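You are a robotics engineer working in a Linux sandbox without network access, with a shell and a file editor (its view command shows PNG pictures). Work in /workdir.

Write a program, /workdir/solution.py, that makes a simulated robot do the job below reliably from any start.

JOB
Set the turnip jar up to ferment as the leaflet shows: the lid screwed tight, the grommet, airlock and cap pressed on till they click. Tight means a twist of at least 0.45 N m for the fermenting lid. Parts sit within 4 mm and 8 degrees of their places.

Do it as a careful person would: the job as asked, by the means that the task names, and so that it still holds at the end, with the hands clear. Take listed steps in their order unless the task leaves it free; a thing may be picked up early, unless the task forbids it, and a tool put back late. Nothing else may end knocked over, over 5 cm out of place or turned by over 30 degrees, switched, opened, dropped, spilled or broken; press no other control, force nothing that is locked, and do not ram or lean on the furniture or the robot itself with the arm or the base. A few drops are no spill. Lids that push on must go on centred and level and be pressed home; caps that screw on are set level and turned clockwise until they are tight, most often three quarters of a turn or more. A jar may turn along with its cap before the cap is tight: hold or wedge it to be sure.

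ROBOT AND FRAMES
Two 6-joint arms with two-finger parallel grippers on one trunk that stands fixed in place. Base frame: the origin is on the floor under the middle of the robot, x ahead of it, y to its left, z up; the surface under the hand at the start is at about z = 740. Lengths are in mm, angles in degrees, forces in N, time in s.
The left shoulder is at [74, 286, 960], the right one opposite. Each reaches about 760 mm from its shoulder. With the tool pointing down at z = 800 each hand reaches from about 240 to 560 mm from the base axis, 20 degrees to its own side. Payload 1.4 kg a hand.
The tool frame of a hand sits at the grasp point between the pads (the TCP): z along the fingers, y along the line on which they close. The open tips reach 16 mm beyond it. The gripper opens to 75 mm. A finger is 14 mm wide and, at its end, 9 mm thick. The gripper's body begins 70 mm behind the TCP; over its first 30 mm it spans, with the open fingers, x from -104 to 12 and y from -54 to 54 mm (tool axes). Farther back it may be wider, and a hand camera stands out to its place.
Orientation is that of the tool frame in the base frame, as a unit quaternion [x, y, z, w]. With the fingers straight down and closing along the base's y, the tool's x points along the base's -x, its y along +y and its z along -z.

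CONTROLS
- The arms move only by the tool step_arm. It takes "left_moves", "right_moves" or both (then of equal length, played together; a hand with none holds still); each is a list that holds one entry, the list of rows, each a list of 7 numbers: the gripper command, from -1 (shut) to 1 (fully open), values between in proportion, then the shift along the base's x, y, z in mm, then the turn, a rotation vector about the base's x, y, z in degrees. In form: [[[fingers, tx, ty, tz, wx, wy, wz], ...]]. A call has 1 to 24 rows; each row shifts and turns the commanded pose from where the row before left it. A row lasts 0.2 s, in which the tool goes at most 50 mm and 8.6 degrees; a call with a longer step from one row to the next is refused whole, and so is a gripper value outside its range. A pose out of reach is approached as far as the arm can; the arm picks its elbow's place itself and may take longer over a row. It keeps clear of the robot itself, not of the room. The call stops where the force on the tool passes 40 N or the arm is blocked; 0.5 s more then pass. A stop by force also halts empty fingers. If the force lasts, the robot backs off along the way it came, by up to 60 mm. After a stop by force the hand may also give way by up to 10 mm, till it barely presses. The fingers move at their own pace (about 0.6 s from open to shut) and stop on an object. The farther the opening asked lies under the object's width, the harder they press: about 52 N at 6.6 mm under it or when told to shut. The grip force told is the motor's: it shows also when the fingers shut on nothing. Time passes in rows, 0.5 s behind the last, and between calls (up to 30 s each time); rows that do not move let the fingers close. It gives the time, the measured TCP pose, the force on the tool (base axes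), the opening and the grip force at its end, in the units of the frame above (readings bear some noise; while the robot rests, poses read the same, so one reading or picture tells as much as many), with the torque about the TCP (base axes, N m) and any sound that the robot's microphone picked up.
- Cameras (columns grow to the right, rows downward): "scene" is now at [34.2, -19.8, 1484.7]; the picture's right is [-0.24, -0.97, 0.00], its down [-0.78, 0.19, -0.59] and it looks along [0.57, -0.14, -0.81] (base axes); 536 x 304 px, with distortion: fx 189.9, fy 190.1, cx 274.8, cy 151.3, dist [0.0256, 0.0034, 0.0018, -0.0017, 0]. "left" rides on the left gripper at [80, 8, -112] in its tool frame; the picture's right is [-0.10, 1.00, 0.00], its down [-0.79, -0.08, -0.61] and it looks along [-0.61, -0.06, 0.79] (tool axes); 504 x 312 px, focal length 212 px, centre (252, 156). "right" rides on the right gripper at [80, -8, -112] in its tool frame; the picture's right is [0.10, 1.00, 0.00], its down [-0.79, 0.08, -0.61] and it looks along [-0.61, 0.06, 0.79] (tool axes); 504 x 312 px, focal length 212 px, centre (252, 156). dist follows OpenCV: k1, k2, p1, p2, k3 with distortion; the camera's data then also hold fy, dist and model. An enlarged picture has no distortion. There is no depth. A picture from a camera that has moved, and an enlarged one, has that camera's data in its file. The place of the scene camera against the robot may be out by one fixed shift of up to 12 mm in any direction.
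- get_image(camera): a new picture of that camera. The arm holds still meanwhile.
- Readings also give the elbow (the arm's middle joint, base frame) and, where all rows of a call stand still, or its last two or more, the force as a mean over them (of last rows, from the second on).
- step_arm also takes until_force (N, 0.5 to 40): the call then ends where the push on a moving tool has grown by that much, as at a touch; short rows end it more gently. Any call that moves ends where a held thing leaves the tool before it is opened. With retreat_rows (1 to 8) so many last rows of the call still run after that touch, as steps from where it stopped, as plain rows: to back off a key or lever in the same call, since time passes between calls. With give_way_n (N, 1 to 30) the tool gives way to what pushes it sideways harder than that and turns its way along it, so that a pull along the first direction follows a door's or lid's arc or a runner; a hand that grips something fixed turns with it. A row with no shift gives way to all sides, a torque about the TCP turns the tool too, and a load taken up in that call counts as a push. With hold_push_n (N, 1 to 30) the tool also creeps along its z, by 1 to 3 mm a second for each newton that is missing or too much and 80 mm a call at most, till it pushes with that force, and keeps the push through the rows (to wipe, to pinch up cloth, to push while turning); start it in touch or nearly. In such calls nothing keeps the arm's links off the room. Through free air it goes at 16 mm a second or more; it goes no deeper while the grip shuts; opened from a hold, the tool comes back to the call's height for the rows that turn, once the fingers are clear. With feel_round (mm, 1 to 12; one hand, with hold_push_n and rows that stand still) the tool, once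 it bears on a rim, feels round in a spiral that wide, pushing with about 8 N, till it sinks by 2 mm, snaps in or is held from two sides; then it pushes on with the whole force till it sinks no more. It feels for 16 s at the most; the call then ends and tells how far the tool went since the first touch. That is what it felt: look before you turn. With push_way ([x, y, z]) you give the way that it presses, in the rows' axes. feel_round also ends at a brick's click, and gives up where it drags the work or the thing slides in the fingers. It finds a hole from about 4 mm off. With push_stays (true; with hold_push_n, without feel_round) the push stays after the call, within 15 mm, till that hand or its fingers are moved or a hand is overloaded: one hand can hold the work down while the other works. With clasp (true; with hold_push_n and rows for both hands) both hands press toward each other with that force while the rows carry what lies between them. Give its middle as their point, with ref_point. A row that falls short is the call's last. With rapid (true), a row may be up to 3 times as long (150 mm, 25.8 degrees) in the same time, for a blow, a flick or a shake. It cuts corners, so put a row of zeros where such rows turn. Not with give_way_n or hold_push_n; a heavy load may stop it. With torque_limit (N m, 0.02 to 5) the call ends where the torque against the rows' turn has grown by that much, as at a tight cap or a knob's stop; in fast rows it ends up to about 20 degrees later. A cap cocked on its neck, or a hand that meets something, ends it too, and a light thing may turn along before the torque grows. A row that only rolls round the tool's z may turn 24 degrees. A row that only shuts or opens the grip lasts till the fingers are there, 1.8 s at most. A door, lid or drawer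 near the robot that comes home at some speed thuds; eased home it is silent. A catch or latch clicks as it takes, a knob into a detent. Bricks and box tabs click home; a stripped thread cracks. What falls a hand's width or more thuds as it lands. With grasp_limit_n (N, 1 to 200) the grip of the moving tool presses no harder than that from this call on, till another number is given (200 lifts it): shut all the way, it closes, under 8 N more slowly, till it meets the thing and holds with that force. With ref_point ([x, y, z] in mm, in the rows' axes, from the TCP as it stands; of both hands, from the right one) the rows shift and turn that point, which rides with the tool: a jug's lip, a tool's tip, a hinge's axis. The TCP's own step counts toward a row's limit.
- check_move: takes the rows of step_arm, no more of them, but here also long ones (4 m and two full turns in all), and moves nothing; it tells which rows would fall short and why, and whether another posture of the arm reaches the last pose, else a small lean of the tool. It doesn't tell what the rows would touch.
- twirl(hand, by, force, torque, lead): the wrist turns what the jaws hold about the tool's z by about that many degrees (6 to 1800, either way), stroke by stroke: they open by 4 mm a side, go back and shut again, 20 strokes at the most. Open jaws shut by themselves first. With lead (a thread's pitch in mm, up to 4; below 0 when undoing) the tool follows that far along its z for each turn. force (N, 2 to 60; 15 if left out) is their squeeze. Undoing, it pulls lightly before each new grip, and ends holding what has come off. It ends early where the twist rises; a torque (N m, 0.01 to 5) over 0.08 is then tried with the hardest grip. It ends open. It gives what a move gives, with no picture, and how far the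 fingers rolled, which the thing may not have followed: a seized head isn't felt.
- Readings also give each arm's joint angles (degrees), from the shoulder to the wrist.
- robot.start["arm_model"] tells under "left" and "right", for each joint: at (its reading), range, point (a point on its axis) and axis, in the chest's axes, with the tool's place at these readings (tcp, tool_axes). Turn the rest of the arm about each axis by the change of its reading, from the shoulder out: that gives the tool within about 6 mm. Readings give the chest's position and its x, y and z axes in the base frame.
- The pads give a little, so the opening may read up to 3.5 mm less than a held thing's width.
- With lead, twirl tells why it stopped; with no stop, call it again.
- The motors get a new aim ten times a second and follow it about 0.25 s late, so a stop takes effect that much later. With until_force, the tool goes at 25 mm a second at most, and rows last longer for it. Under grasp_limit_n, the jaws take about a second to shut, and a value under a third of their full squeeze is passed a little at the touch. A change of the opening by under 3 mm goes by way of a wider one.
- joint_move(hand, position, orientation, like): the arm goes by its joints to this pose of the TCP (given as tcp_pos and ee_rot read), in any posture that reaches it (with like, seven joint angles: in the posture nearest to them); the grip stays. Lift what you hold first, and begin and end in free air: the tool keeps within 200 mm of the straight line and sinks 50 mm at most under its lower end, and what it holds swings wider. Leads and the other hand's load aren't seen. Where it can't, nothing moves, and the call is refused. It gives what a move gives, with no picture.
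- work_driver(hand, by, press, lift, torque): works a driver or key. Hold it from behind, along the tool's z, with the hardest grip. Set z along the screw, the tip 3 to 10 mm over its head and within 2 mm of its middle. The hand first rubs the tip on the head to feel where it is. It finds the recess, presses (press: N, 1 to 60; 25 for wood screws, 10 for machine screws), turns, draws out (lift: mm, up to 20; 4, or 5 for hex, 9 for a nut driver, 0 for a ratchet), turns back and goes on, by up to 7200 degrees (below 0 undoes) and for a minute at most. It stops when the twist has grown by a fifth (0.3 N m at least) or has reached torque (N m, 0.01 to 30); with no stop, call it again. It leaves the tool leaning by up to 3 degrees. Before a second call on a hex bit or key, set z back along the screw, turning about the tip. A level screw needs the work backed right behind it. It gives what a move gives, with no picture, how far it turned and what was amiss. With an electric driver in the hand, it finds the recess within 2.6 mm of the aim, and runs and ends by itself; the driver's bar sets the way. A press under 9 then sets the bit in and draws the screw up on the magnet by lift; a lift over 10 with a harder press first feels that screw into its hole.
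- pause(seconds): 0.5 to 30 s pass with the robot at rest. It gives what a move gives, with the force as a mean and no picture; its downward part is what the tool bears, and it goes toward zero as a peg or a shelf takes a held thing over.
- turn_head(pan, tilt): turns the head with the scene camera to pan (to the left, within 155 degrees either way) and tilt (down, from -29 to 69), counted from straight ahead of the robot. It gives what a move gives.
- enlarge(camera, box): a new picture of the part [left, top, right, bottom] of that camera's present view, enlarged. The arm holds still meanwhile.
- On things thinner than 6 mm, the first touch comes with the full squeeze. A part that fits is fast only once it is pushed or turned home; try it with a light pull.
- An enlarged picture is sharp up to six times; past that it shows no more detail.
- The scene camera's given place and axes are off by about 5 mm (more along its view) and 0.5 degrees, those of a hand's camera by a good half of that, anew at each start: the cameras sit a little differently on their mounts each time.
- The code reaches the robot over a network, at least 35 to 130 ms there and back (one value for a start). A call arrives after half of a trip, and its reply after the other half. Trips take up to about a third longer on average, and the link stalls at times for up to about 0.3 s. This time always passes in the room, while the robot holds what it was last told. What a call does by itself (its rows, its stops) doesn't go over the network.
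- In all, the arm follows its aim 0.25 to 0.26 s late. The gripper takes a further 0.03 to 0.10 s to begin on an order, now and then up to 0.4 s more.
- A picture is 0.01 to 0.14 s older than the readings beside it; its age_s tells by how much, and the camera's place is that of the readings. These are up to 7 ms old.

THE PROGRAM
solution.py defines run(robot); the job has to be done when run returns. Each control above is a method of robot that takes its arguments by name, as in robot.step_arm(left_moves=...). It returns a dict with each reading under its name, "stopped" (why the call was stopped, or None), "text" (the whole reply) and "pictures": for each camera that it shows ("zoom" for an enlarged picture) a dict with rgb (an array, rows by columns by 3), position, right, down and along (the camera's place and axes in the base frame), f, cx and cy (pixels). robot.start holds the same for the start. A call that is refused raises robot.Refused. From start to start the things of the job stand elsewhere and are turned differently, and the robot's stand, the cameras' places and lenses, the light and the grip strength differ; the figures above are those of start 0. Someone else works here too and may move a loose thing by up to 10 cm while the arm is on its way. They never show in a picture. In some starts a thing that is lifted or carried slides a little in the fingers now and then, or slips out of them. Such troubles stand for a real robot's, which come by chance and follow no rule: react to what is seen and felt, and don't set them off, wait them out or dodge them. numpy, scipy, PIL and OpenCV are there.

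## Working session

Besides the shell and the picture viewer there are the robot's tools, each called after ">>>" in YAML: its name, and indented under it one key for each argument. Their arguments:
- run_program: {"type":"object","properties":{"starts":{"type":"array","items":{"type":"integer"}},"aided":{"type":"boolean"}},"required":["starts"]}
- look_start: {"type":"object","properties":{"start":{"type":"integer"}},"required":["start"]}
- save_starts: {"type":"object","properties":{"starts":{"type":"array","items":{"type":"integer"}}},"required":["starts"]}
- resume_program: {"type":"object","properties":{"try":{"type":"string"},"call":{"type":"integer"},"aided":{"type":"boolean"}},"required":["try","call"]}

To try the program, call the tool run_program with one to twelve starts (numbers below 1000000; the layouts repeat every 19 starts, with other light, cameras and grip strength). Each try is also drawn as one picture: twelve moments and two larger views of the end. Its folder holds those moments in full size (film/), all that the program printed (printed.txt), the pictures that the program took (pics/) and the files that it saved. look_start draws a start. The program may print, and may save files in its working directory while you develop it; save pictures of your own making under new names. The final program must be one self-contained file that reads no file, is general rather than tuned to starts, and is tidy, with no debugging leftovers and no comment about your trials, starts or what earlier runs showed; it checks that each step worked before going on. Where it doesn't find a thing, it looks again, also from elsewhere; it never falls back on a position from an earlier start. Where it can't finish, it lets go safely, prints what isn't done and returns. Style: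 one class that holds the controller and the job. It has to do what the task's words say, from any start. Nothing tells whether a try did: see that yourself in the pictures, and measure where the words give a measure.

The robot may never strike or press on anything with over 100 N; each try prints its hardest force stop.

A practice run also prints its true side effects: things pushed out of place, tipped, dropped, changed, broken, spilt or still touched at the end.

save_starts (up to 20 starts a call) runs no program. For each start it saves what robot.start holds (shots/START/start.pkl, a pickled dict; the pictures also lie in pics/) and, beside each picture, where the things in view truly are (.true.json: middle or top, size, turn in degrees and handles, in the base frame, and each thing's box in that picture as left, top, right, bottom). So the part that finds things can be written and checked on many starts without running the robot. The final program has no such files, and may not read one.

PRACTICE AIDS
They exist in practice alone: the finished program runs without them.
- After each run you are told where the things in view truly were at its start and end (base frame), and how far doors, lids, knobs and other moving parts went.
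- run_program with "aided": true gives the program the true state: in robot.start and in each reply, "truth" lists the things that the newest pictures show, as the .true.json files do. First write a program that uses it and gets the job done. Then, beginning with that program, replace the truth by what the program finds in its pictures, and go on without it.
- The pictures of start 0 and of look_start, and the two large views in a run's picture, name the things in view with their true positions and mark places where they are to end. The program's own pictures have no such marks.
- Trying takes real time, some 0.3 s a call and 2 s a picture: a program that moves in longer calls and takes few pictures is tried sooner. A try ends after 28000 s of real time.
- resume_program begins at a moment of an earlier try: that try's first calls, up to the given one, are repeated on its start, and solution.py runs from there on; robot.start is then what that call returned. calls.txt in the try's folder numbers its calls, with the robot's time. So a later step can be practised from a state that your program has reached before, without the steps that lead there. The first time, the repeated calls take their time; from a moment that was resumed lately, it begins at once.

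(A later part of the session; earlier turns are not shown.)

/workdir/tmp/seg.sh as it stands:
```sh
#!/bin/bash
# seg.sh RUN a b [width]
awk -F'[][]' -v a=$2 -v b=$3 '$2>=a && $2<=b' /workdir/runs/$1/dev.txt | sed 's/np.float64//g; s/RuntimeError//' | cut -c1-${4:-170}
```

```bash
cd /workdir && cat src/52_job.py
```

```text
    # ------------------------------------------------------------ fetching a part

    def locate(self, name):
        """The loose part of this kind that is easiest to take."""
        if all(thing.name != name for thing in self.things):
            self.seek([name])
        found = [thing for thing in self.things if thing.name == name]
        if not found:
            raise RuntimeError(f'the {name} is not to be seen')
        if len(found) > 1:
            return min(found, key=lambda thing: self.grips(name, thing, thing).cost.min() - 100 * on_jar(thing))
        return found[0]

    def fetch(self, name):
        """Pick up a part of this kind. Returns the hand that holds it."""
        thing, near = self.locate(name), None
        for looks in range(6):
            if not thing.sure:
                hand = self.vantage(thing.at, lambda sight: 15 * abs(abs(sight @ thing.axis) - 0.8))
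                thing, near = self.inspect(hand, thing), None
                continue
            plan = self.plan(thing, near)
            hand, rise = plan.hand, rise_over(name, thing, plan.hold)
            at = tool_at(thing, plan.hold, plan.axes)
            if hand == near and norm(self.tool(hand).at - at) < rise + 75 + 2 * abs(plan.hold.aside) + 20 * looks:
                self.pick(thing, plan)
                return hand
            self.park(OTHER[hand])
            self.open(hand, 75)
            ways = np.array([(rise + up) * UP - back * plan.axes[:, 2] for back, up in ((45, 5), (25, 20), (0, 8))])
            postures = inverse(hand, at + ways, plan.axes, self.cameras[hand].error)
            postures = postures[np.isfinite(strain(postures))]
            self.travel(hand, postures[np.argmax(np.minimum(self.room(hand, postures), 12))])
            thing, near = self.inspect(hand, thing), hand
        raise RuntimeError(f'no settled view of the {name}')

    def pick(self, thing, plan):
        name, hand, hold, axes = thing.name, plan.hand, plan.hold, plan.axes
        rise, before = rise_over(name, thing, hold), thing.axis
        self.tried.append(Data(hand=hand, at=thing.at, axes=axes))
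        self.open(hand, hold.width + 18)
        self.travel(hand, self.solve(hand, tool_at(thing, hold, axes) + (rise + 6) * UP, axes))
        self.ease(hand, tool_at(thing, hold, axes) + rise * UP, axes, 1.6)
        if self.inspect(hand, thing, anew=False) is not thing:
            raise RuntimeError(f'the {name} has moved')
        axes = turn(swing(before, thing.axis)) @ axes
        self.grasp(hand, thing, hold, axes)
        self.forget(thing)
        self.tried.pop()
        self.shift(hand, (45 + on_jar(thing) * PARTS[name].meet / 2) * UP, 0.4)
        self.check_load(hand)

    def grasp(self, hand, thing, hold, axes, fixed=False):
        """Lower the fingers around a thing and shut them, which centres it. A fixed one is not to be lifted."""
        at = tool_at(thing, hold, axes)
        if not fixed:
            self.ease(hand, at + 5 * UP, axes, within=2.5)
        for _ in range(3):
            self.ease(hand, at, axes, 2.0, free=False)
            if self.height_over(hand, at) < 2.5 or self.now[hand + '_force'][2] > 3:
                break
            self.arms[hand].aim = self.joints(hand)
        if self.height_over(hand, at) > (4 if fixed else 6):
            raise RuntimeError(f'the fingers do not get down to the {thing.name}')
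        here = self.tool(hand)
        self.shut(hand, hold.width)
        x, _, z = (thing.at - here.at) @ here.axes
        self.arms[hand].load = Data(name=thing.name, at=np.array([x, -hold.aside, z]), axis=thing.axis @ here.axes,
                                    hold=hold, fixed=fixed, tries=0)

    def take_hold(self, hand, part, hold, heading, tilt):
        """Grip a part that is in its place on the jar. Returns the tool's axes."""
        at, axes = grip_on(pose(part.at), hold, heading, tilt)
        rise = rise_over(part.name, part, hold) - 4
        self.open(hand, hold.width + 20)
        self.travel(hand, self.solve(hand, at + (rise + 14) * UP, axes))
        self.ease(hand, at + rise * UP, axes, 2.0)
        self.check_seat(hand, part, 3.0)
        self.grasp(hand, Data(name=part.name, at=part.at, axis=UP), hold, axes, fixed=True)
        return axes

    def easiest_grip(self, part):
        """The hand, heading and tilt with which a part in its place is best gripped."""
        grips = self.grips(part.name, pose(part.at), part, fitting=True)
        h, k = np.unravel_index(grips.cost[:, 0].argmin(), grips.cost[:, 0].shape)
        self.park(OTHER[list(SIDES)[h]])
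        return list(SIDES)[h], grips.heading[h, 0, k], TILTS[k]

    def holding(self, hand, goal, axes):
        """Place and axes, near these, of the tool that brings the part in its fingers to a pose."""
        load = self.arms[hand].load
        axes = turn(swing(axes @ load.axis, goal.axis)) @ axes
        return goal.at - axes @ load.at, axes

    def put_down(self, hand, goal, axes):
        load = self.arms[hand].load
        at, axes = self.holding(hand, goal, axes)
        self.travel(hand, self.solve(hand, at + 30 * UP, axes))
        self.check_load(hand)
        at, axes = self.holding(hand, goal, axes)
        self.ease(hand, at + 8 * UP, axes)
        self.ease(hand, at - 1.5 * UP, axes, 2.0, free=False)
        thing = self.new_thing(load.name, self.load_pose(hand))
        thing.sure = True
        self.open(hand, load.hold.width + 16)
        self.things.append(thing)
        self.shift(hand, (rise_over(load.name, thing, load.hold) + 20) * UP, 0.3)

    # ------------------------------------------------------------ fitting a part

    def seat(self, name):
        """The pose that a part has in its place."""
        if name == 'weight':
            follower = self.fitted[0]
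            return pose(follower.at + (14 * len(self.fitted) - 27) * follower.axis, follower.axis)
        under = self.under(name)
        return stacked([under.name, name], under)[1][1]

    def under(self, name):
        """What a part is lined up with."""
        place = {'weight': 0, 'grommet': 4, 'cup': 4, 'bell': 6, 'cap': 6}.get(name)
        return self.jar if place is None else self.fitted[place]

    def mark(self):
        """The plainest thing that is fixed to the jar."""
        return self.fitted[min(len(self.fitted) - 1, 4)] if len(self.fitted) > 3 else self.jar

    def sight_jar(self, hand):
        """Find the jar anew with the camera of a hand."""
        mark = self.mark()
        others = self.others(mark)
        for reach in (25.0, 120.0):
            view = self.look(hand, around(mark.name, mark, reach))
            if mark is self.jar:
                seen = find_jar(view, mark, reach, others=others)
            else:
                seen = fit(mark.name, search(mark.name, mark, view, reach)[0], view, others, 7.0, 2.0, (20, 20, 3))
            if seen.score > 0.58 and seen.seen > 0.25:
                self.move_jar(seen.at - mark.at)
                return
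        raise RuntimeError('the jar is not where it was seen')

    def beside(self, hand, at, axes):
        """A posture near this pose from which the camera sees the top of the jar past the part in the fingers."""
        top = ring_points('gasket', stacked(['jar', 'gasket'], self.jar)[1][1])
        lens, back, options = self.cameras[hand].lens, unit((axes[:, 0] - axes[:, 2]) * [1, 1, 0]), []
        for side, far, pitch in itertools.product((-85, 85, -50, 50), (35, 80, 130), (0, 15, 30, 50)):
            place, tipped = at + far * back + side * axes[:, 1], turn(pitch * np.cross(back, UP)) @ axes
            pixels = project(lens, (top - place) @ tipped)
            unseen = ((pixels < 10) | (pixels > lens.size - 10)).any(1).mean()
            posture = inverse(hand, place, tipped, self.cameras[hand].error)
            options.append((strain(posture) + 3 * (abs(side) < 60) + far / 50 + pitch / 10 + 15 * unseen, posture))
        cost, posture = min(options, key=lambda option: option[0])
        if not np.isfinite(cost):
            raise RuntimeError(f'the {hand} arm does not reach the jar')
        return posture

    def refit(self, view, thing, others=(), height=1.0):
        """Bring the place of the jar, or of a part on it, up to date. Tells whether the picture agrees with it."""
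        lean, first = 2.0 if thing.name in ('follower', 'cup', 'cap') else 0.7, thing.name
        seen, others = thing, [*self.others(thing), *others]
        if thing is self.jar:
            first, height = ['jar', 'turnips'], 2.5
        for names, slack in ((first, 6.0), (thing.name, 2.0)):
            seen = fit(names, seen, view, others, slack, lean, (4.0, 4.0, height))
        if seen.seen < 0.15 or seen.score < 0.45:
            return seen.seen < 0.15
        if lean > 1:
            thing.at, thing.axis = seen.at, seen.axis
        else:
            self.move_jar((seen.at - thing.at) * min(3 * seen.seen, 1))
        return True

    def check_seat(self, hand, under, height=1.0):
        """Look closely at the jar, or at a part on it."""
        if not self.refit(self.look(hand, around(under.name, under, 8.0)), under, height=height):
            raise RuntimeError(f'the {under.name} is not where it was seen')

    def bring_over(self, hand, axes, meet):
        """Hold the part just over its seat, lined up by the camera. Returns the tool's pose with the part home."""
        name = self.arms[hand].load.name
        at, axes = self.holding(hand, self.seat(name), axes)
        self.travel(hand, self.beside(hand, at + (meet + 32) * UP, axes))
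        self.sight_jar(hand)
        at, axes = self.holding(hand, self.seat(name), axes)
        self.travel(hand, self.solve(hand, at + (meet + 20) * UP, axes))
        for _ in range(3):
            self.ease(hand, at + (meet + 11) * UP, axes, 2.0)
            self.check_load(hand)
            self.check_seat(hand, self.under(name))
            at, axes = self.holding(hand, self.seat(name), axes)
            if norm((self.tool(hand).at - at)[:2]) < 4 and self.height_over(hand, at) > meet + 1:
                return at, axes
        raise RuntimeError(f'the {name} does not line up')

    def sight_across(self, hand):
        """Have the other hand see how the held cap stands over the cup, as one camera tells distance poorly."""
        load, here, held, cup = self.arms[hand].load, self.tool(hand), self.load_pose(hand), self.under('cap')
        ahead = unit(np.cross(here.axes[:, 1], UP))
        dislike = lambda sight: 20 * (sight @ ahead) ** 2 + 8 * (sight[:, 2] + 0.4) ** 2
        other = self.vantage(held.at - 20 * UP, dislike, (200.0, 250.0, 300.0), [OTHER[hand]])
        view = self.look(other, np.vstack([around('cap', held, 14.0), around('cup', cup, 12.0)]))
        by = search('cap', held, view, 16.0)[0].at - held.at
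        hide_hand(view, self.gap(hand), Data(at=here.at + by, axes=here.axes))
        cap = fit('cap', pose(held.at + by, held.axis), view, (), 4.0, 3.0, 8.0)
        under = fit('cup', pose(cup.at + cap.at - held.at, cup.axis), view, [('cap', cap)], 4.0, 2.0, 3.0)
        across, rim = unit(np.cross(UP, cap.at - view.eye)), SHAPES['cup'].height / 2
        miss = (cap.at - under.at - rim * under.axis - (held.at - cup.at - rim * cup.axis)) @ across / (ahead @ across)
        if min(cap.score, under.score) < 0.55 or abs(miss) > 4:
            raise RuntimeError('the cap is not to be seen from the side')
        load.at = load.at + miss * ahead @ here.axes

    def pushing(self, hand, postures, forces):
        """What to tell the arm to push down with these forces in these postures, as far as it will be told ahead."""
        error, load, path = self.cameras[hand].error, self.arms[hand].load, []
        for posture, force in zip(postures, forces):
            ahead = lean_on(hand, posture, error, load.at if load else PAD, -force * UP)
            places = forward(hand, np.array([posture, posture + ahead]))
            share = max(norm(places.at[1] - places.at[0]) / 100, degrees_apart(*places.axes) / 19, 1)
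            path.append(posture + ahead / share)

    def lean(self, hand, at, axes, before, force, radius=0.0, rows=4):
        """Change the tool's downward push at this pose, and feel round in a spiral."""
        rising = int(abs(force - before) / 3) + 1
        forces = np.append(np.linspace(before, force, rising + 1)[1:], np.full(rows, force))
        shares = np.append(np.zeros(rising), np.arange(1, rows + 1) / rows)
        spiral = [radius * min(2 * share, 1, 8 * (1 - share)) * level(900 * share) for share in shares]
        path = self.pushing(hand, self.solve(hand, at + np.array(spiral), axes), forces)
        self.play(hand, self.tremble(hand, path, 2, 1.1), bearing=True)

    def hook_in(self, hand, at, axes):
        """Dip the far side of the gasket's lip into the neck, push it against the glass, and let the rest down."""
        arm, error = self.arms[hand], self.cameras[hand].error
        far = unit(axes @ arm.load.at * [1, 1, 0])
        lip = at + axes @ arm.load.at + 38 * far - 5 * UP
        dips, outs, ups, pushes, presses = np.array([(1, -6, 10, 0, 0), (1, -6, -1, 0, 1), (1, 1, -1, 1.5, 2),
                                                     (0, 1, 0, 1.5, 2), (0, 0, 0, 0, 1.5)]).T
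        for degrees in (12, 9, 6):
            tipped = np.array([turn(degrees * dip * np.cross(UP, far)) for dip in dips])
            places = lip + tipped @ (at - lip) + np.outer(outs, far) + np.outer(ups, UP)
            if np.isfinite(strain(inverse(hand, places, tipped @ axes, error))).all():
                break
        for posture, push, press in zip(self.solve(hand, places, tipped @ axes), pushes, presses):
            aim = posture + lean_on(hand, posture, error, arm.load.at, push * far - press * UP)
            self.play(hand, self.tremble(hand, np.linspace(arm.aim, aim, 11)[1:], 5, 1.2))

    def enter(self, hand, at, axes, meet):
        """Feel the part into the mouth of its seat. Tells whether it has sunk in."""
        self.ease(hand, at + (meet + 4) * UP, axes, 2.0, within=1.5)
        if self.arms[hand].load.name == 'gasket':
            self.hook_in(hand, at, axes)
            if self.height_over(hand, at) > meet - 4:
                self.hook_in(hand, at, axes)
        else:
            self.play(hand, self.tremble(hand, self.line(hand, at + max(meet - 9, 0) * UP, axes, 1.5), 3))
        for force, radius in ((3.0, 2.5), (4.0, 4.5)):
            height = self.height_over(hand, at)
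            if height < meet - 4.5:
                break
            self.lean(hand, at + (height - 1) * UP, axes, force / 2, force, radius, 18)
        return self.height_over(hand, at) < meet - 4.5

    def taps(self, hand, at, axes):
        """Paths that set the finger tips down on a spot again and again, and let them patter on it."""
        for up in (0.5, 0.0, 1.0, -0.5, 0.5, -1.0, 1.5, 0.0):
            self.ease(hand, at + 5 * UP, axes, 2.0)
            yield self.tremble(hand, self.line(hand, at + up * UP, axes, 1.5), 3, 1.1)
< truncated lines 269-434 >
...TS[placed.name], seen.at - seat.at
        if not (part.tips and self.snaps > placed.snaps):
            if seen.score < 0.55 or seen.seen < 0.2:
                self.placed = placed if placed.looks < 3 else None
                raise RuntimeError(f'the {name} is not to be seen in its place')
            if part.tips or not -9 < off[2] < part.play[0] or norm(off[:2]) > 14 or angle(seen.axis, UP) > part.play[1]:
                self.placed = None
                self.things.append(self.new_thing(name, seen))
                raise RuntimeError(f'the {name} has not gone home')
        self.fitted.append(Data(name=name, at=seen.at if name == 'follower' else seat.at, axis=UP))
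        self.tried, self.placed = [], None

    def centre_follower(self):
        """The follower slides about in the jar: take it by its stem and bring it to the middle."""
        follower = self.fitted[0]
        for _ in range(3):
            hand = self.vantage(follower.at + 20 * UP, lambda sight: 10 * (1 + sight[:, 2]), (190.0, 230.0))
            self.sight_jar(hand)
            view = self.look(hand, around('follower', follower, 16.0))
            if not (self.refit(view, self.jar) and self.refit(view, follower)):
                raise RuntimeError('the follower is not to be seen in the jar')
            if norm((follower.at - self.jar.at)[:2]) < 2.2:
                break
            hand, heading, tilt = self.easiest_grip(follower)
            axes = self.take_hold(hand, follower, Data(level=21.0, aside=0.0, roll=0.0, width=12.0), heading, tilt)
            follower.at[:2] = self.jar.at[:2]
            self.ease(hand, *self.holding(hand, pose(follower.at), axes), 1.0, within=0.8)
            self.open(hand, 30)
            self.shift(hand, 45 * UP, 0.3)
        self.centred = True

    # ------------------------------------------------------------ screwing the lid on

    def stroke_range(self, hand):
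        """The cost of a hand's turning the lid, its tilt, and the heading from which and how far it can turn it."""
        lid = self.fitted[4]
        costs = self.grips('lid', pose(lid.at), lid, fitting=True).all[list(SIDES).index(hand), 0]
        usable = np.isfinite(costs) & (costs < costs.min() + 1.5) & (TILTS[:, None] > 10)
        k = np.argmax(usable.sum(1) - np.minimum(costs.min(1), 99))
        first = last = costs[k].argmin()
        while usable[k, (first + 1) % len(HEADINGS)] and first - last < 10:
            first += 1
        while usable[k, last - 1] and first - last < 11:
            last -= 1
        return Data(cost=costs[k].min() + 60 / (first - last) if first > last else np.inf, tilt=TILTS[k],
                    first=10.0 * first - 180, span=10.0 * (first - last))

    def short_strokes(self, hand, holder):
        """The cost of turning the lid by 30 degrees, by tilt and first heading, with the other arm in this place."""
        lid, error = self.fitted[4], self.cameras[hand].error
        tilts, headings = np.meshgrid(TILTS, HEADINGS, indexing='ij')
        at, axes = grip_on(pose(lid.at), holds('lid')[0], headings, tilts)
        postures, lifted = (inverse(hand, at + up * UP, axes, error) for up in (0, 32))
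        costs = (strain(postures) + strain(lifted)) / 2 + ((tilts - 30) / 25) ** 2
        costs[abs(tilts - 25) > 30] = np.inf
        reached, around_it = np.isfinite(costs), self.obstacles(hand, lid) + arm_blocks(holder)
        if reached.any():
            room = clearances(forward(hand, postures[reached], error), hand_balls(72)[16:], around_it)
            costs[reached] += lack_of(room.min(1))
        return np.max([np.roll(costs, k, axis=1) for k in range(4)], axis=0)

    def last_stroke(self, hand):
        """The best short stroke that the robot will make while its other hand holds the jar."""
        costs = self.short_strokes(hand, self.tool(OTHER[hand]))
        heights, turned = np.array([32, 20, 10] + [0] * 7), np.array([0] * 7 + [10, 20, 30])
        while costs.min() < 8:
            k, j = np.unravel_index(costs.argmin(), costs.shape)
            at, axes = grip_on(pose(self.fitted[4].at), holds('lid')[0], HEADINGS[j] - turned, TILTS[k])
            postures = self.solve(hand, at + np.outer(heights, UP), axes)
            if not self.barred(hand, self.pushing(hand, postures, [0] * 4 + [4, 8] + [12] * 4)):
                return Data(cost=costs[k, j], tilt=TILTS[k], first=HEADINGS[j], span=30.0)
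            costs[k - 1:k + 2, np.arange(j - 1, j + 2) % len(HEADINGS)] = np.inf
        raise RuntimeError('one hand is in the way of the other')

    def stroke(self, hand, way, degrees, force, step, enough):
        """Grip the lid's knob and turn it clockwise, pushing down, till the twist is enough.

        Returns how far it has turned, and the twist after each step.
        """
        if not np.isfinite(way.cost):
            raise RuntimeError(f'the {hand} hand cannot turn the lid')
        lid = self.fitted[4]
        self.take_hold(hand, lid, holds('lid')[0], way.first, way.tilt)
        here = self.tool(hand)
        swung = lambda by: (lid.at + about(2, -by) @ (here.at - lid.at), about(2, -by) @ here.axes)
        self.lean(hand, *swung(0), 0.0, force, rows=1)
        turned, twists = 0.0, [0.0]
        while turned < degrees and twists[-1] < enough(twists):
            angles = np.linspace(turned, min(turned + step(twists[-1]), degrees), int(step(twists[-1]) / 5) + 2)[1:]
            postures = [self.solve(hand, *swung(by)) for by in angles]
            self.play(hand, self.pushing(hand, postures, [force] * len(angles)), bearing=True)
            turned = angles[-1]
            twists.append(self.now[hand + '_moment'][2])
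        turned = -turn_of(self.tool(hand).axes @ here.axes.T)[2]
        lid.at[2] = max(lid.at[2] - PITCH * turned / 360, self.seat('lid').at[2])
        self.lean(hand, *swung(turned), force, 0.0, rows=1)
        self.open(hand, 72)
        self.shift(hand, 35 * UP, 0.5)
        return turned, twists[1:]

    def run_down(self):
        """Turn the lid down its thread till it is snug. The push on the lid keeps the jar from turning so far."""
        ways = {hand: self.stroke_range(hand) for hand in SIDES}
        hand = min(SIDES, key=lambda hand: ways[hand].cost + self.arms[hand].parked)
        self.park(OTHER[hand])
        running = []

        def snug(twists):
            return SNUG + (max(np.median(running + twists[1:-1]), 0.1) if len(running + twists) > 2 else SNUG)

        while self.to_run_down > 0:
            degrees = min(ways[hand].span, self.to_run_down + 10)
            turned, twists = self.stroke(hand, ways[hand], degrees, 20.0, lambda twist: 25.0, snug)
            self.to_run_down = 0 if twists[-1] >= snug([0.0] + twists) else self.to_run_down - max(turned, 10)
            running += twists
        self.sight_jar(hand)

    def handle_grip(self, heading, aslant, tilt):
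        axes = tool(heading + 180 + aslant, tilt)
        return self.jar.at + 86 * level(heading) - axes @ (PAD - [0, 0, 6]), axes

    def handle_grips(self, hand, by):
        """The ways for a hand to hold the jar's handle, once that has been turned clockwise by so much."""
        slants, tilts = (each.ravel() for each in np.meshgrid(np.arange(-40, 41, 10.0), np.arange(40, 71, 10.0)))
        error, (at, axes) = self.cameras[hand].error, self.handle_grip(self.handle - by, slants, tilts)
        postures, backed = (inverse(hand, at - back * axes[..., 2], axes, error) for back in (0, 45))
        inward = wrap(SIDES[hand] * (self.handle - by + slants) - 90)
        costs = (strain(postures) + strain(backed)) / 2 + (slants / 30) ** 2 + (by > 0) * (2 + by / 60)
        costs += 8 * (by < 60 and not self.handle_seen)
        costs += np.maximum(60 - tilts, 0) * (0.04 + np.maximum(inward - 15, 0) / 150)
        for tried in self.tried:
            costs += 3 * ramp(degrees_apart(axes, tried.axes), 25, 5) * (tried.hand == hand)
        for k in np.flatnonzero(np.isfinite(costs) & (abs(inward - 20) <= 50)):
            room = clearances(forward(hand, np.array([postures[k], backed[k]]), error), hand_balls(44),
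                              self.obstacles(hand, 'handle')).min()
            if room > 6:
                yield Data(cost=costs[k] + 3 * ramp(room, 18, 4) ** 2, hand=hand, by=by, aslant=slants[k],
                           tilt=tilts[k], place=forward(hand, postures[k], error))

    def plan_hold(self):
        """Which hand is to hold the jar's handle, how, and how far the jar must be turned for it first."""
        options, best = [], Data(cost=np.inf)
        loose = np.vstack([[0, 0, 0], *(ring_points(thing.name, thing) for thing in self.things)])
        for by in range(0, 360, 10):
            if by and distance_to([handle_block(self.jar, self.handle - by - 15)], loose).min() < 5:
                break
            options += [option for hand in SIDES for option in self.handle_grips(hand, by)]
        for option in sorted(options, key=lambda option: option.cost):
            if option.cost < best.cost:
                option.cost += self.short_strokes(OTHER[option.hand], option.place).min()
                best = min(best, option, key=lambda option: option.cost)
        if not np.isfinite(best.cost):
            raise RuntimeError('no hand can hold the jar')
        return best

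    def hold_handle(self, hold):
        hand = hold.hand
        self.open(hand, 44)
        at, axes = self.handle_grip(self.handle, hold.aslant, hold.tilt)
        self.tried.append(Data(hand=hand, at=at, axes=axes))
        self.travel(hand, self.solve(hand, at - 45 * axes[:, 2], axes))
        self.arms[hand].way_out = -axes[:, 2]
        self.ease(hand, at, axes, free=False)
        self.shut(hand, 12.0)

    def tighten(self):
        """Twist the lid tight while the other hand holds the jar by its handle."""
        hold = self.plan_hold()
        hand = OTHER[hold.hand]
        if hold.by:
            way = self.stroke_range(hand)
            self.handle -= self.stroke(hand, way, min(hold.by + 5, way.span), 3.0, lambda twist: 50.0,
                                       lambda twists: TIGHT)[0]
            return self.sight_jar(hand)
        self.hold_handle(hold)
        way = self.last_stroke(hand)
        for _ in range(10):
            twists = self.stroke(hand, way, way.span, 10.0, lambda twist: 5.0 if twist < 0.5 else 3.5,
                                 lambda twists: TIGHT)[1]
            self.tight = twists[-1] >= TIGHT
            if self.tight:
                break
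        self.open(hold.hand, 44)
        self.withdraw(hold.hand)

    # ------------------------------------------------------------ the job

    def prepare(self):
        """Map the table and get to know both arms."""
        self.call('turn_head', pan=0, tilt=60)
        for hand in SIDES:
            self.park(hand)
        self.snap('scene')
        self.survey()
        for hand in SIDES:
            if hand not in self.calibrated:
                self.calibrate(hand)
                self.park(hand)
        self.survey()
        self.seek(PARTS)

    def step(self, after_trouble):
        """Do the next thing that is to be done."""
        done = len(self.fitted)
        if len(self.calibrated) < 2:
            return self.prepare()
        if after_trouble or (done == 5 and self.to_run_down <= 0 and not self.tight):
            self.survey()
        if done == 3 and not self.centred:
            return self.centre_follower()
        if done == 5 and not self.tight:
            return self.run_down() if self.to_run_down > 0 else self.tighten()
        holder = next((hand for hand in SIDES if self.arms[hand].load), None)
        if self.placed and not holder and ORDER[done] in self.missing():
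            steep = 0.85 - 0.15 * self.placed.looks
            hand = self.vantage(self.seat(ORDER[done]).at, lambda sight: 10 * abs(sight[:, 2] + steep), (200.0, 250.0))
            self.sight_jar(hand)
            return self.confirm(hand)
        self.placed = None
        for thing in self.things:
            if thing.name == ORDER[done] and self.stands_ready(thing) and len(self.tried) < 4:
                return self.press_again(thing)
        if not after_trouble:
            self.glance()
        hand = holder or self.fetch(ORDER[done])
        plan = self.plan_onward(hand)
        if plan.stopover:
            return self.put_down(hand, plan.stopover, plan.axes_there)
        return self.insert(hand, plan.axes_there)

    def draw_back(self):
        """After a trouble: stop pushing, let go of all but a part that is being carried, and lift the hands."""
        for hand, arm in self.arms.items():
            if not arm.parked:
                self.relax(hand)
                if not arm.load or arm.load.fixed or self.gap(hand) < arm.load.hold.width - 6:
                    wider = 30 if arm.way_out[2] < 1 else 3.5 if 52 < self.gap(hand) < 56 else 14
                    self.open(hand, max(arm.gap, self.gap(hand) + wider))
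        for hand, arm in self.arms.items():
            if not arm.parked:
                self.withdraw(hand)

    def give_up(self):
        """Put down what is held, and take the hands away."""
        self.draw_back()
        for hand, arm in self.arms.items():
            if arm.load:
                name, axes = arm.load.name, self.tool(hand).axes
                spot = min(self.free_spots(name, None), key=lambda spot: norm(spot - self.tool(hand).at))
                axes = tool(heading_of(spot - [60, 300 * SIDES[hand], 0]), 20)
                goal = pose(spot, axes @ arm.load.axis)
                goal.at[2] += spot[2] - ring_points(name, goal)[:, 2].min()
                self.put_down(hand, goal, axes)
            self.park(hand)

    def attempt(self, action, *arguments):
        """Tells whether an action went through."""
        try:
            action(*arguments)
        except (RuntimeError, ValueError, IndexError, cv2.error, self.robot.Refused) as trouble:
            print('Trouble:', trouble)
            return False
        return True

    def undone(self):
        sprung = self.clicks < sum(PARTS[part.name].tips > 0 for part in self.fitted)
        return (ORDER[len(self.fitted):] + ['tightening the lid'] * (not self.tight)
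                + ['a joint of the airlock, which has sprung open'] * sprung)

    def work(self):
        troubles, went_well = 0, True
        for _ in range(80):
            done = len(self.fitted)
            if done == len(ORDER) or troubles == 8:
                break
            went_well = self.attempt(self.step, not went_well)
            troubles = 0 if len(self.fitted) > done else troubles + (not went_well)
            if not went_well:
                self.attempt(self.draw_back)
        self.attempt(self.give_up)
        print('Not done: ' + ', '.join(self.undone()) if self.undone() else 'The jar is set up.')


def run(robot):
    Fermenter(robot).work()
```

```bash
cd /workdir && sed -n 262,440p src/52_job.py
```

```text
        return self.height_over(hand, at) < meet - 4.5

    def taps(self, hand, at, axes):
        """Paths that set the finger tips down on a spot again and again, and let them patter on it."""
        for up in (0.5, 0.0, 1.0, -0.5, 0.5, -1.0, 1.5, 0.0):
            self.ease(hand, at + 5 * UP, axes, 2.0)
            yield self.tremble(hand, self.line(hand, at + up * UP, axes, 1.5), 3, 1.1)
            yield self.tremble(hand, [self.arms[hand].aim] * 6, 3)
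            self.relax(hand)

    def presses(self, hand, at, axes, high, force):
        """Paths that press ever harder. The shoulder is told ahead by as much as it sticks, so the push is straight."""
        for more in (0, 2, 4):
            self.let_down(hand, at + (high - 1.5) * UP, axes, 5.5)
            posture = self.joints(hand)
            for push in np.arange(force + more) + 1:
                posture[1] = self.joints(hand)[1]
                yield self.pushing(hand, [posture] * 2, [push] * 2) + SHOULDER * self.friction(hand, posture)
            self.relax(hand)
            high = np.clip(self.height_over(hand, at), 1.0, high)
            self.slide(hand, -10.0)

    def tips_on(self, hand, name, axes, high):
        """The tool's pose with its tips on top of a part in its seat, tilted further if the arm would be stretched."""
        top, tilts = self.seat(name).at + (SHAPES[name].height / 2 + TIP) * UP, np.arange(0, 16, 5.0)
        options = axes @ about(1, -tilts)
        lifted = inverse(hand, top + (high + 15) * UP - options @ PAD, options, self.cameras[hand].error)
        axes = options[np.argmin(2 * strain(lifted) + tilts / 20)]
        return top - axes @ PAD, axes

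    def press_home(self, hand, name, axes, high):
        """Press on a part, which stands so high over its seat, till it clicks. Light taps mostly do for the cap.

        The finger tips do it: were the part held, its click would jerk the joint under it open.
        """
        part, snaps = PARTS[name], self.snaps
        at, axes = self.tips_on(hand, name, axes, high)
        self.ease(hand, at + (high + 12) * UP, axes, 2.5)
        self.open(hand, part.tips)
        taps = self.taps(hand, at, axes) if name == 'cap' else ()
        for path in itertools.chain(taps, self.presses(hand, at, axes, high, part.press)):
            if self.snaps == snaps:
                self.play(hand, path, bearing=True)
            if self.snaps > snaps:
                return self.relax(hand)

    def stands_ready(self, thing):
        """Tells whether a part stands in the mouth of its seat, so that it only wants pressing."""
        part, off = PARTS[thing.name], thing.at - self.seat(thing.name).at
        return part.tips and norm(off[:2]) < 6 and -4 < off[2] < part.meet - 3 and angle(thing.axis, UP) < 8

    def press_again(self, thing):
        name, high = thing.name, max(thing.at[2] - self.seat(thing.name).at[2], 1.0)
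        hand, heading, tilt = self.easiest_grip(thing)
        self.tried.append(Data(hand=hand, at=thing.at, axes=tool(heading, tilt)))
        at, axes = self.tips_on(hand, name, tool(heading, tilt), high + 10)
        self.open(hand, 75)
        self.travel(hand, self.beside(hand, at + (high + 32) * UP, axes))
        self.sight_jar(hand)
        self.travel(hand, self.solve(hand, self.tips_on(hand, name, axes, high)[0] + (high + 20) * UP, axes))
        self.check_seat(hand, self.under(name))
        self.forget(thing)
        self.placed = Data(name=name, meet=PARTS[name].meet, snaps=self.snaps, looks=0)
        self.press_home(hand, name, axes, high)
        self.shift(hand, 45 * UP, 0.3)
        self.confirm(hand)

    def sight_cap(self, hand):
        """See how the cap lies on the cup: level, or hooked over one side of its rim."""
        seat = self.seat('cap')
        view = self.look(hand, around('cap', seat, 16.0))
        start = search('cap', pose(seat.at + 3 * UP), view, 14.0)[0]
        starts = [pose(start.at, unit(UP + 0.3 * level(heading))) for heading in range(0, 360, 60)]
        cap = best_fit('cap', [start, *starts], view, self.others(), 5.0, 4.0, enough=0.9)
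        if cap.score < 0.55 or cap.seen < 0.3:
            raise RuntimeError('the cap is not to be seen on the cup')
        self.move_jar((cap.at - 8 * cap.axis - seat.at) * [1, 1, 0])
        return cap

    def nudge(self, cap):
        """Push a cap that hangs askew toward its high side with one finger. Returns the hand and its axes."""
        hold, low = holds('cap')[0], unit(cap.axis * [1, 1, 0])
        costs = self.grips('cap', self.seat('cap'), fitting=True).all[:, 0]
        costs += 15 * np.cos(np.radians(HEADINGS - heading_of(low))) ** 2
        h, k, j = np.unravel_index(costs.argmin(), costs.shape)
        hand, (at, axes) = list(SIDES)[h], grip_on(self.seat('cap'), hold, HEADINGS[j], TILTS[k])
        self.park(OTHER[hand])
        self.open(hand, 72)
        self.travel(hand, self.solve(hand, at + 45 * UP, axes))
        self.ease(hand, at + 30 * UP, axes, 2.0)
        cap, out = self.sight_cap(hand), axes[:, 1] * np.sign(axes[:, 1] @ low)
        at, axes = grip_on(pose(cap.at - 3 * UP - 6 * out), hold, HEADINGS[j], TILTS[k])
        self.ease(hand, at, axes, 2.0)
        here = self.tool(hand)
        edge = (ring_points('cap', cap) - here.at - here.axes @ PAD) @ out
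        gap = 2 * max(edge.max() - NUDGE, NUDGE + 1 - edge.min())
        self.play(hand, [self.arms[hand].aim] * 6, np.minimum(gap + np.array([10, 6.6, 3.3, 0, 0, 0]), 72))
        self.open(hand, 72)
        self.shift(hand, 32 * UP, 0.3)
        return hand, axes

    def right_cap(self, hand, axes):
        """See to it that the cap, once let go, lies level on the cup. Returns the hand over it and its axes."""
        self.shift(hand, 22 * UP, 0.3)
        for _ in range(6):
            cap = self.sight_cap(hand)
            if angle(cap.axis, UP) < 6:
                return hand, axes
            hand, axes = self.nudge(cap)
        raise RuntimeError('the cap hangs askew')

    def insert(self, hand, axes):
        """Put the part that a hand holds in its place, let go of it, and see that it sits there."""
        load = self.arms[hand].load
        name, part = load.name, PARTS[load.name]
        lower = 14 * (len(self.fitted) - 1) if name == 'weight' else 0
        meet, stop = part.meet - lower, part.stop - lower
        load.tries += 1
        self.tried.append(Data(hand=hand, at=self.seat(name).at + part.stop * UP, axes=axes))
        self.placed = Data(name=name, meet=meet, snaps=self.snaps, looks=0)
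        at, axes = self.bring_over(hand, axes, meet)
        if name == 'cap' and self.attempt(self.sight_across, hand):
            at, axes = self.holding(hand, self.seat(name), axes)
        if name == 'bell':
            stop = max(stop, self.fitted[6].at[2] + SHAPES['cup'].height / 2 + TIP + 7 - (at + axes @ PAD)[2])
        if name in ('bell', 'cap'):
            self.let_down(hand, at + stop * UP, axes, meet + 3.5 - stop)
        elif not self.enter(hand, at, axes, meet) and name != 'gasket':
            raise RuntimeError(f'the {name} does not go in')
        if name == 'weight':
            inward = (self.jar.at - self.seat(name).at) * [1, 1, 0]
            self.creep(hand, at + axes @ PAD + inward + stop * UP, 1.0)
            if self.height_over(hand, at) > meet - 4.5:
                raise RuntimeError('the weight has come off the stem')
        load.fixed = True
        if part.press and not part.tips:
            self.play(hand, self.tremble(hand, self.line(hand, at + stop * UP, axes, 2.5), 5))
            self.lean(hand, at + stop * UP, axes, 0.0, part.press)
        high = self.height_over(hand, at)
        self.relax(hand)
        self.open(hand, load.hold.width + (3.5 if name == 'weight' else 14))
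        if name == 'weight':
            self.open(hand, load.hold.width - 18)
        if name == 'cap' and self.snaps == self.placed.snaps:
            (hand, axes), high = self.right_cap(hand, axes), 1.0
        if part.tips and self.snaps == self.placed.snaps:
            self.press_home(hand, name, axes, max(high, 1.0))
        self.shift(hand, (meet - (high if part.tips else stop) + 35) * UP, 0.3)
        self.confirm(hand)

    def sight_placed(self, hand):
        """See where the part that was let go over the jar has come to lie."""
        name, meet, seat = self.placed.name, self.placed.meet, self.seat(self.placed.name)
        margin = 45.0 if self.placed.looks else 12.0
        view = self.look(hand, np.vstack([around(name, seat, margin), around(name, pose(seat.at + meet * UP), 4.0)]))
        self.refit(view, self.under(name), [(name, seat)])
        seat, others = self.seat(name), self.others()
        seat.at = seat.at + (name == 'lid') * PARTS[name].stop * UP
        seen, high = (fit(name, pose(seat.at + up * UP), view, others, 7.0, 6.0, (5.0, 5.0, 8.0))
                      for up in (0, 0.75 * meet))
        seen = high if high.score > max(seen.score + 0.1, 0.65) else seen
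        if seen.score < 0.6:
            start, leans = search(name, seat, view, margin)[0], (15, 90) if SHAPES[name].radius < 20 else (15,)
            starts = [pose(start.at, turn(lean * level(way)) @ UP) for lean in leans for way in range(0, 360, 60)]
            other = best_fit(name, [start, *starts], view, others, 7.0, 8.0, enough=0.85)
            seen = other if other.score > 0.68 else seen
        self.placed.looks += 1
        return seen, seat

    def confirm(self, hand):
        """Count the part that was put on as fitted if it has clicked or, if it has no click, is seen in its place."""
        placed, (seen, seat) = self.placed, self.sight_placed(hand)
        name, part, off = placed.name, PARTS[placed.name], seen.at - seat.at
        if not (part.tips and self.snaps > placed.snaps):
            if seen.score < 0.55 or seen.seen < 0.2:
                self.placed = placed if placed.looks < 3 else None
                raise RuntimeError(f'the {name} is not to be seen in its place')
            if part.tips or not -9 < off[2] < part.play[0] or norm(off[:2]) > 14 or angle(seen.axis, UP) > part.play[1]:
                self.placed = None
```

```bash
cd /workdir && tmp/seg.sh 053_start63 440 530 230 | head -90
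```

```text
[441]   creep 4 from [-0.9 -0.6 10.9] to [ 0.1 -0.   0.2] lowest 0.2
[442]   slide 16.8 bell [ 0.1 -0.1 30.5] [-2.3, -2.0, 0.1] true [-1.  0. 42.]
[446] refit cup sc0.80/0.91 [404.8   7.5 939.5] T1.2 err[ 0.8 -7.5 -0.5] T0 y-48 
[446] confirm bell sc0.81/1.00 off [-0.5  0.6 -0.4] [404.2   7.9 950.6] T0.8 err[ 1.2 -7.1 -0.4] T0 y118
[446] --- step 8 cap 901s cpu18
[452] inspect cap sc0.79/1.00 [ 447.1 -347.6  748. ] T167.6 err[ -0.9 -12.6  -4. ] T13 y-151
[452] pick cap hd-90 right L2 a0 r0 tilt-130 cost18.8 to hd-90 STOPOVER [ 509.5 -252.   769. ] [0. 1. 0.]
[456] inspect cap sc0.67/1.00 [ 444.1 -347.4  749.7] T168.3 err[ -3.9 -12.4  -2.3] T13 y-151
[460] grasp cap gap 41.0 [0.9 0.1 0.2] [-0.1, 0.4, 0.6]
[462] load sc0.76/0.73 n1 gap 41.0 [ 0.4 -0.3  8.6] phi-126 [ 442.8 -347.2  789.9] T164.2 err[ -4.2 -12.2  -2.1] T13 y-151
[462] onward right L2 a0 r0 tilt-125 cost16.7 to hd90 STOPOVER [ 317.5 -288.   761. ] [-0. -1.  0.]
[465] load sc0.77/0.74 n1 gap 41.0 [ 1.6 -0.   7.8] phi-126 [ 319.5 -287.9  798. ] T90.4 err[ -4.5 -10.9  -1. ] T87 y1
[469] --- step 8 cap 965s cpu28
[481] survey cap jar [403.4   8.3 814.1] 86 True
[483] inspect cap sc0.93/1.00 [ 326.4 -260.   746.8] T0.0 err[ -1.6 -10.   -0.2] T180 y-57
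[483] pick cap hd-30 right L2 a0 r0 tilt25 cost0.6 to hd40 
[487] inspect cap sc0.93/1.00 [ 325.7 -260.8  747. ] T0.0 err[ -2.3 -10.8  -0. ] T180 y-57
[490] grasp cap gap 40.7 [1.4 0.2 0.6] [1.4, 0.5, 0.3]
[492] load sc0.96/0.69 n1 gap 40.7 [ 2.5 -0.1 10.7] phi26 [ 326.4 -260.6  792.1] T1.3 err[ -1.6 -10.6   0.1] T180 y-57
[492] onward right L2 a0 r0 tilt25 cost0.6 to hd40 
[492] X trial 0
[494] sight lid sc0.89/0.87 [403.3   7.9 895.7] T0.5 err[-0.7 -7.1  0.7] T0 y-172
[497] load sc0.85/0.72 n1 gap 40.7 [ 2.5  0.7 11. ] phi26 [404.4   7.2 988.5] T0.7 err[ 0.4 -6.8  0.5] T178 y13
[498] refit cup sc0.75/0.74 [403.7   7.6 940.1] T1.2 err[-0.3 -7.4  0.1] T0 y-48 
[499] vantage left [ 318.6  111.9 1092.8]
[500] across ['sc0.81/0.67', 'sc0.68/0.84'] miss [-0.7 -0.6 -0. ] rel [ 0.3 -0.2 16.5] true [ 0. -1. 48.]
[507]   creep 6 from [-0.8 -0.2 10.6] to [ 0.2 -0.2  1. ] lowest 1.0
[508]   slide 8.5 cap [-0.  -0.2  9.6] [-3.3, -3.1, 1.2] true [-1.  0. 42.]
[510] X released [('gro', 914.0, 0), ('cup', 940.0, 0), ('cap', 981.0, 180)]
[512] sight_cap sc0.78/1.00 low13 [404.6   7.3 981.9] T0.9 err[ 0.6 -7.7  0.9] T180 y13 rel [ 0.  0. 41.]
[512] X righted [('gro', 914.0, 0), ('cup', 940.0, 0), ('cap', 981.0, 180)]
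[515] sight_cap sc0.82/1.00 low20 [403.3   8.5 981.5] T0.7 err[-0.7 -6.5  0.5] T180 y13 rel [ 0.  0. 41.]
[518] grasp cap gap 41.1 [-0.9  0.1 -3.8] [0.3, -1.0, 0.4]
[520]   slide -16.0 cap [-0.4  0.7 10.9] [0.6, 1.3, -2.3] true [-2.  1. 50.]
[522] load sc0.78/0.47 n6 gap 41.1 [-2.5  0.7 -2.7] phi29 [ 399.     6.8 1009.4] T1.1 err[-2.  -8.2  2.4] T179 y12
[522] X trial 1
[524] sight lid sc0.83/0.84 [403.8   7.1 895.9] T0.5 err[-0.2 -7.9  0.9] T0 y-172
[527] load sc0.82/0.55 n1 gap 41.1 [-2.2  0.5 -3. ] phi29 [404.4   6.4 994.8] T1.4 err[-2.6 -8.6  1.8] T176 y12
[528] refit cup sc0.76/0.82 [403.4   7.6 939.8] T0.8 err[-0.6 -7.4 -0.2] T0 y-48 
[529] vantage left [ 322.1  109.1 1092.7]
[530] across ['sc0.90/0.30', 'sc0.71/0.82'] miss [ 1.7  1.4 -0. ] rel [ 3.   0.5 23. ] true [ 3.  0. 53.]
```

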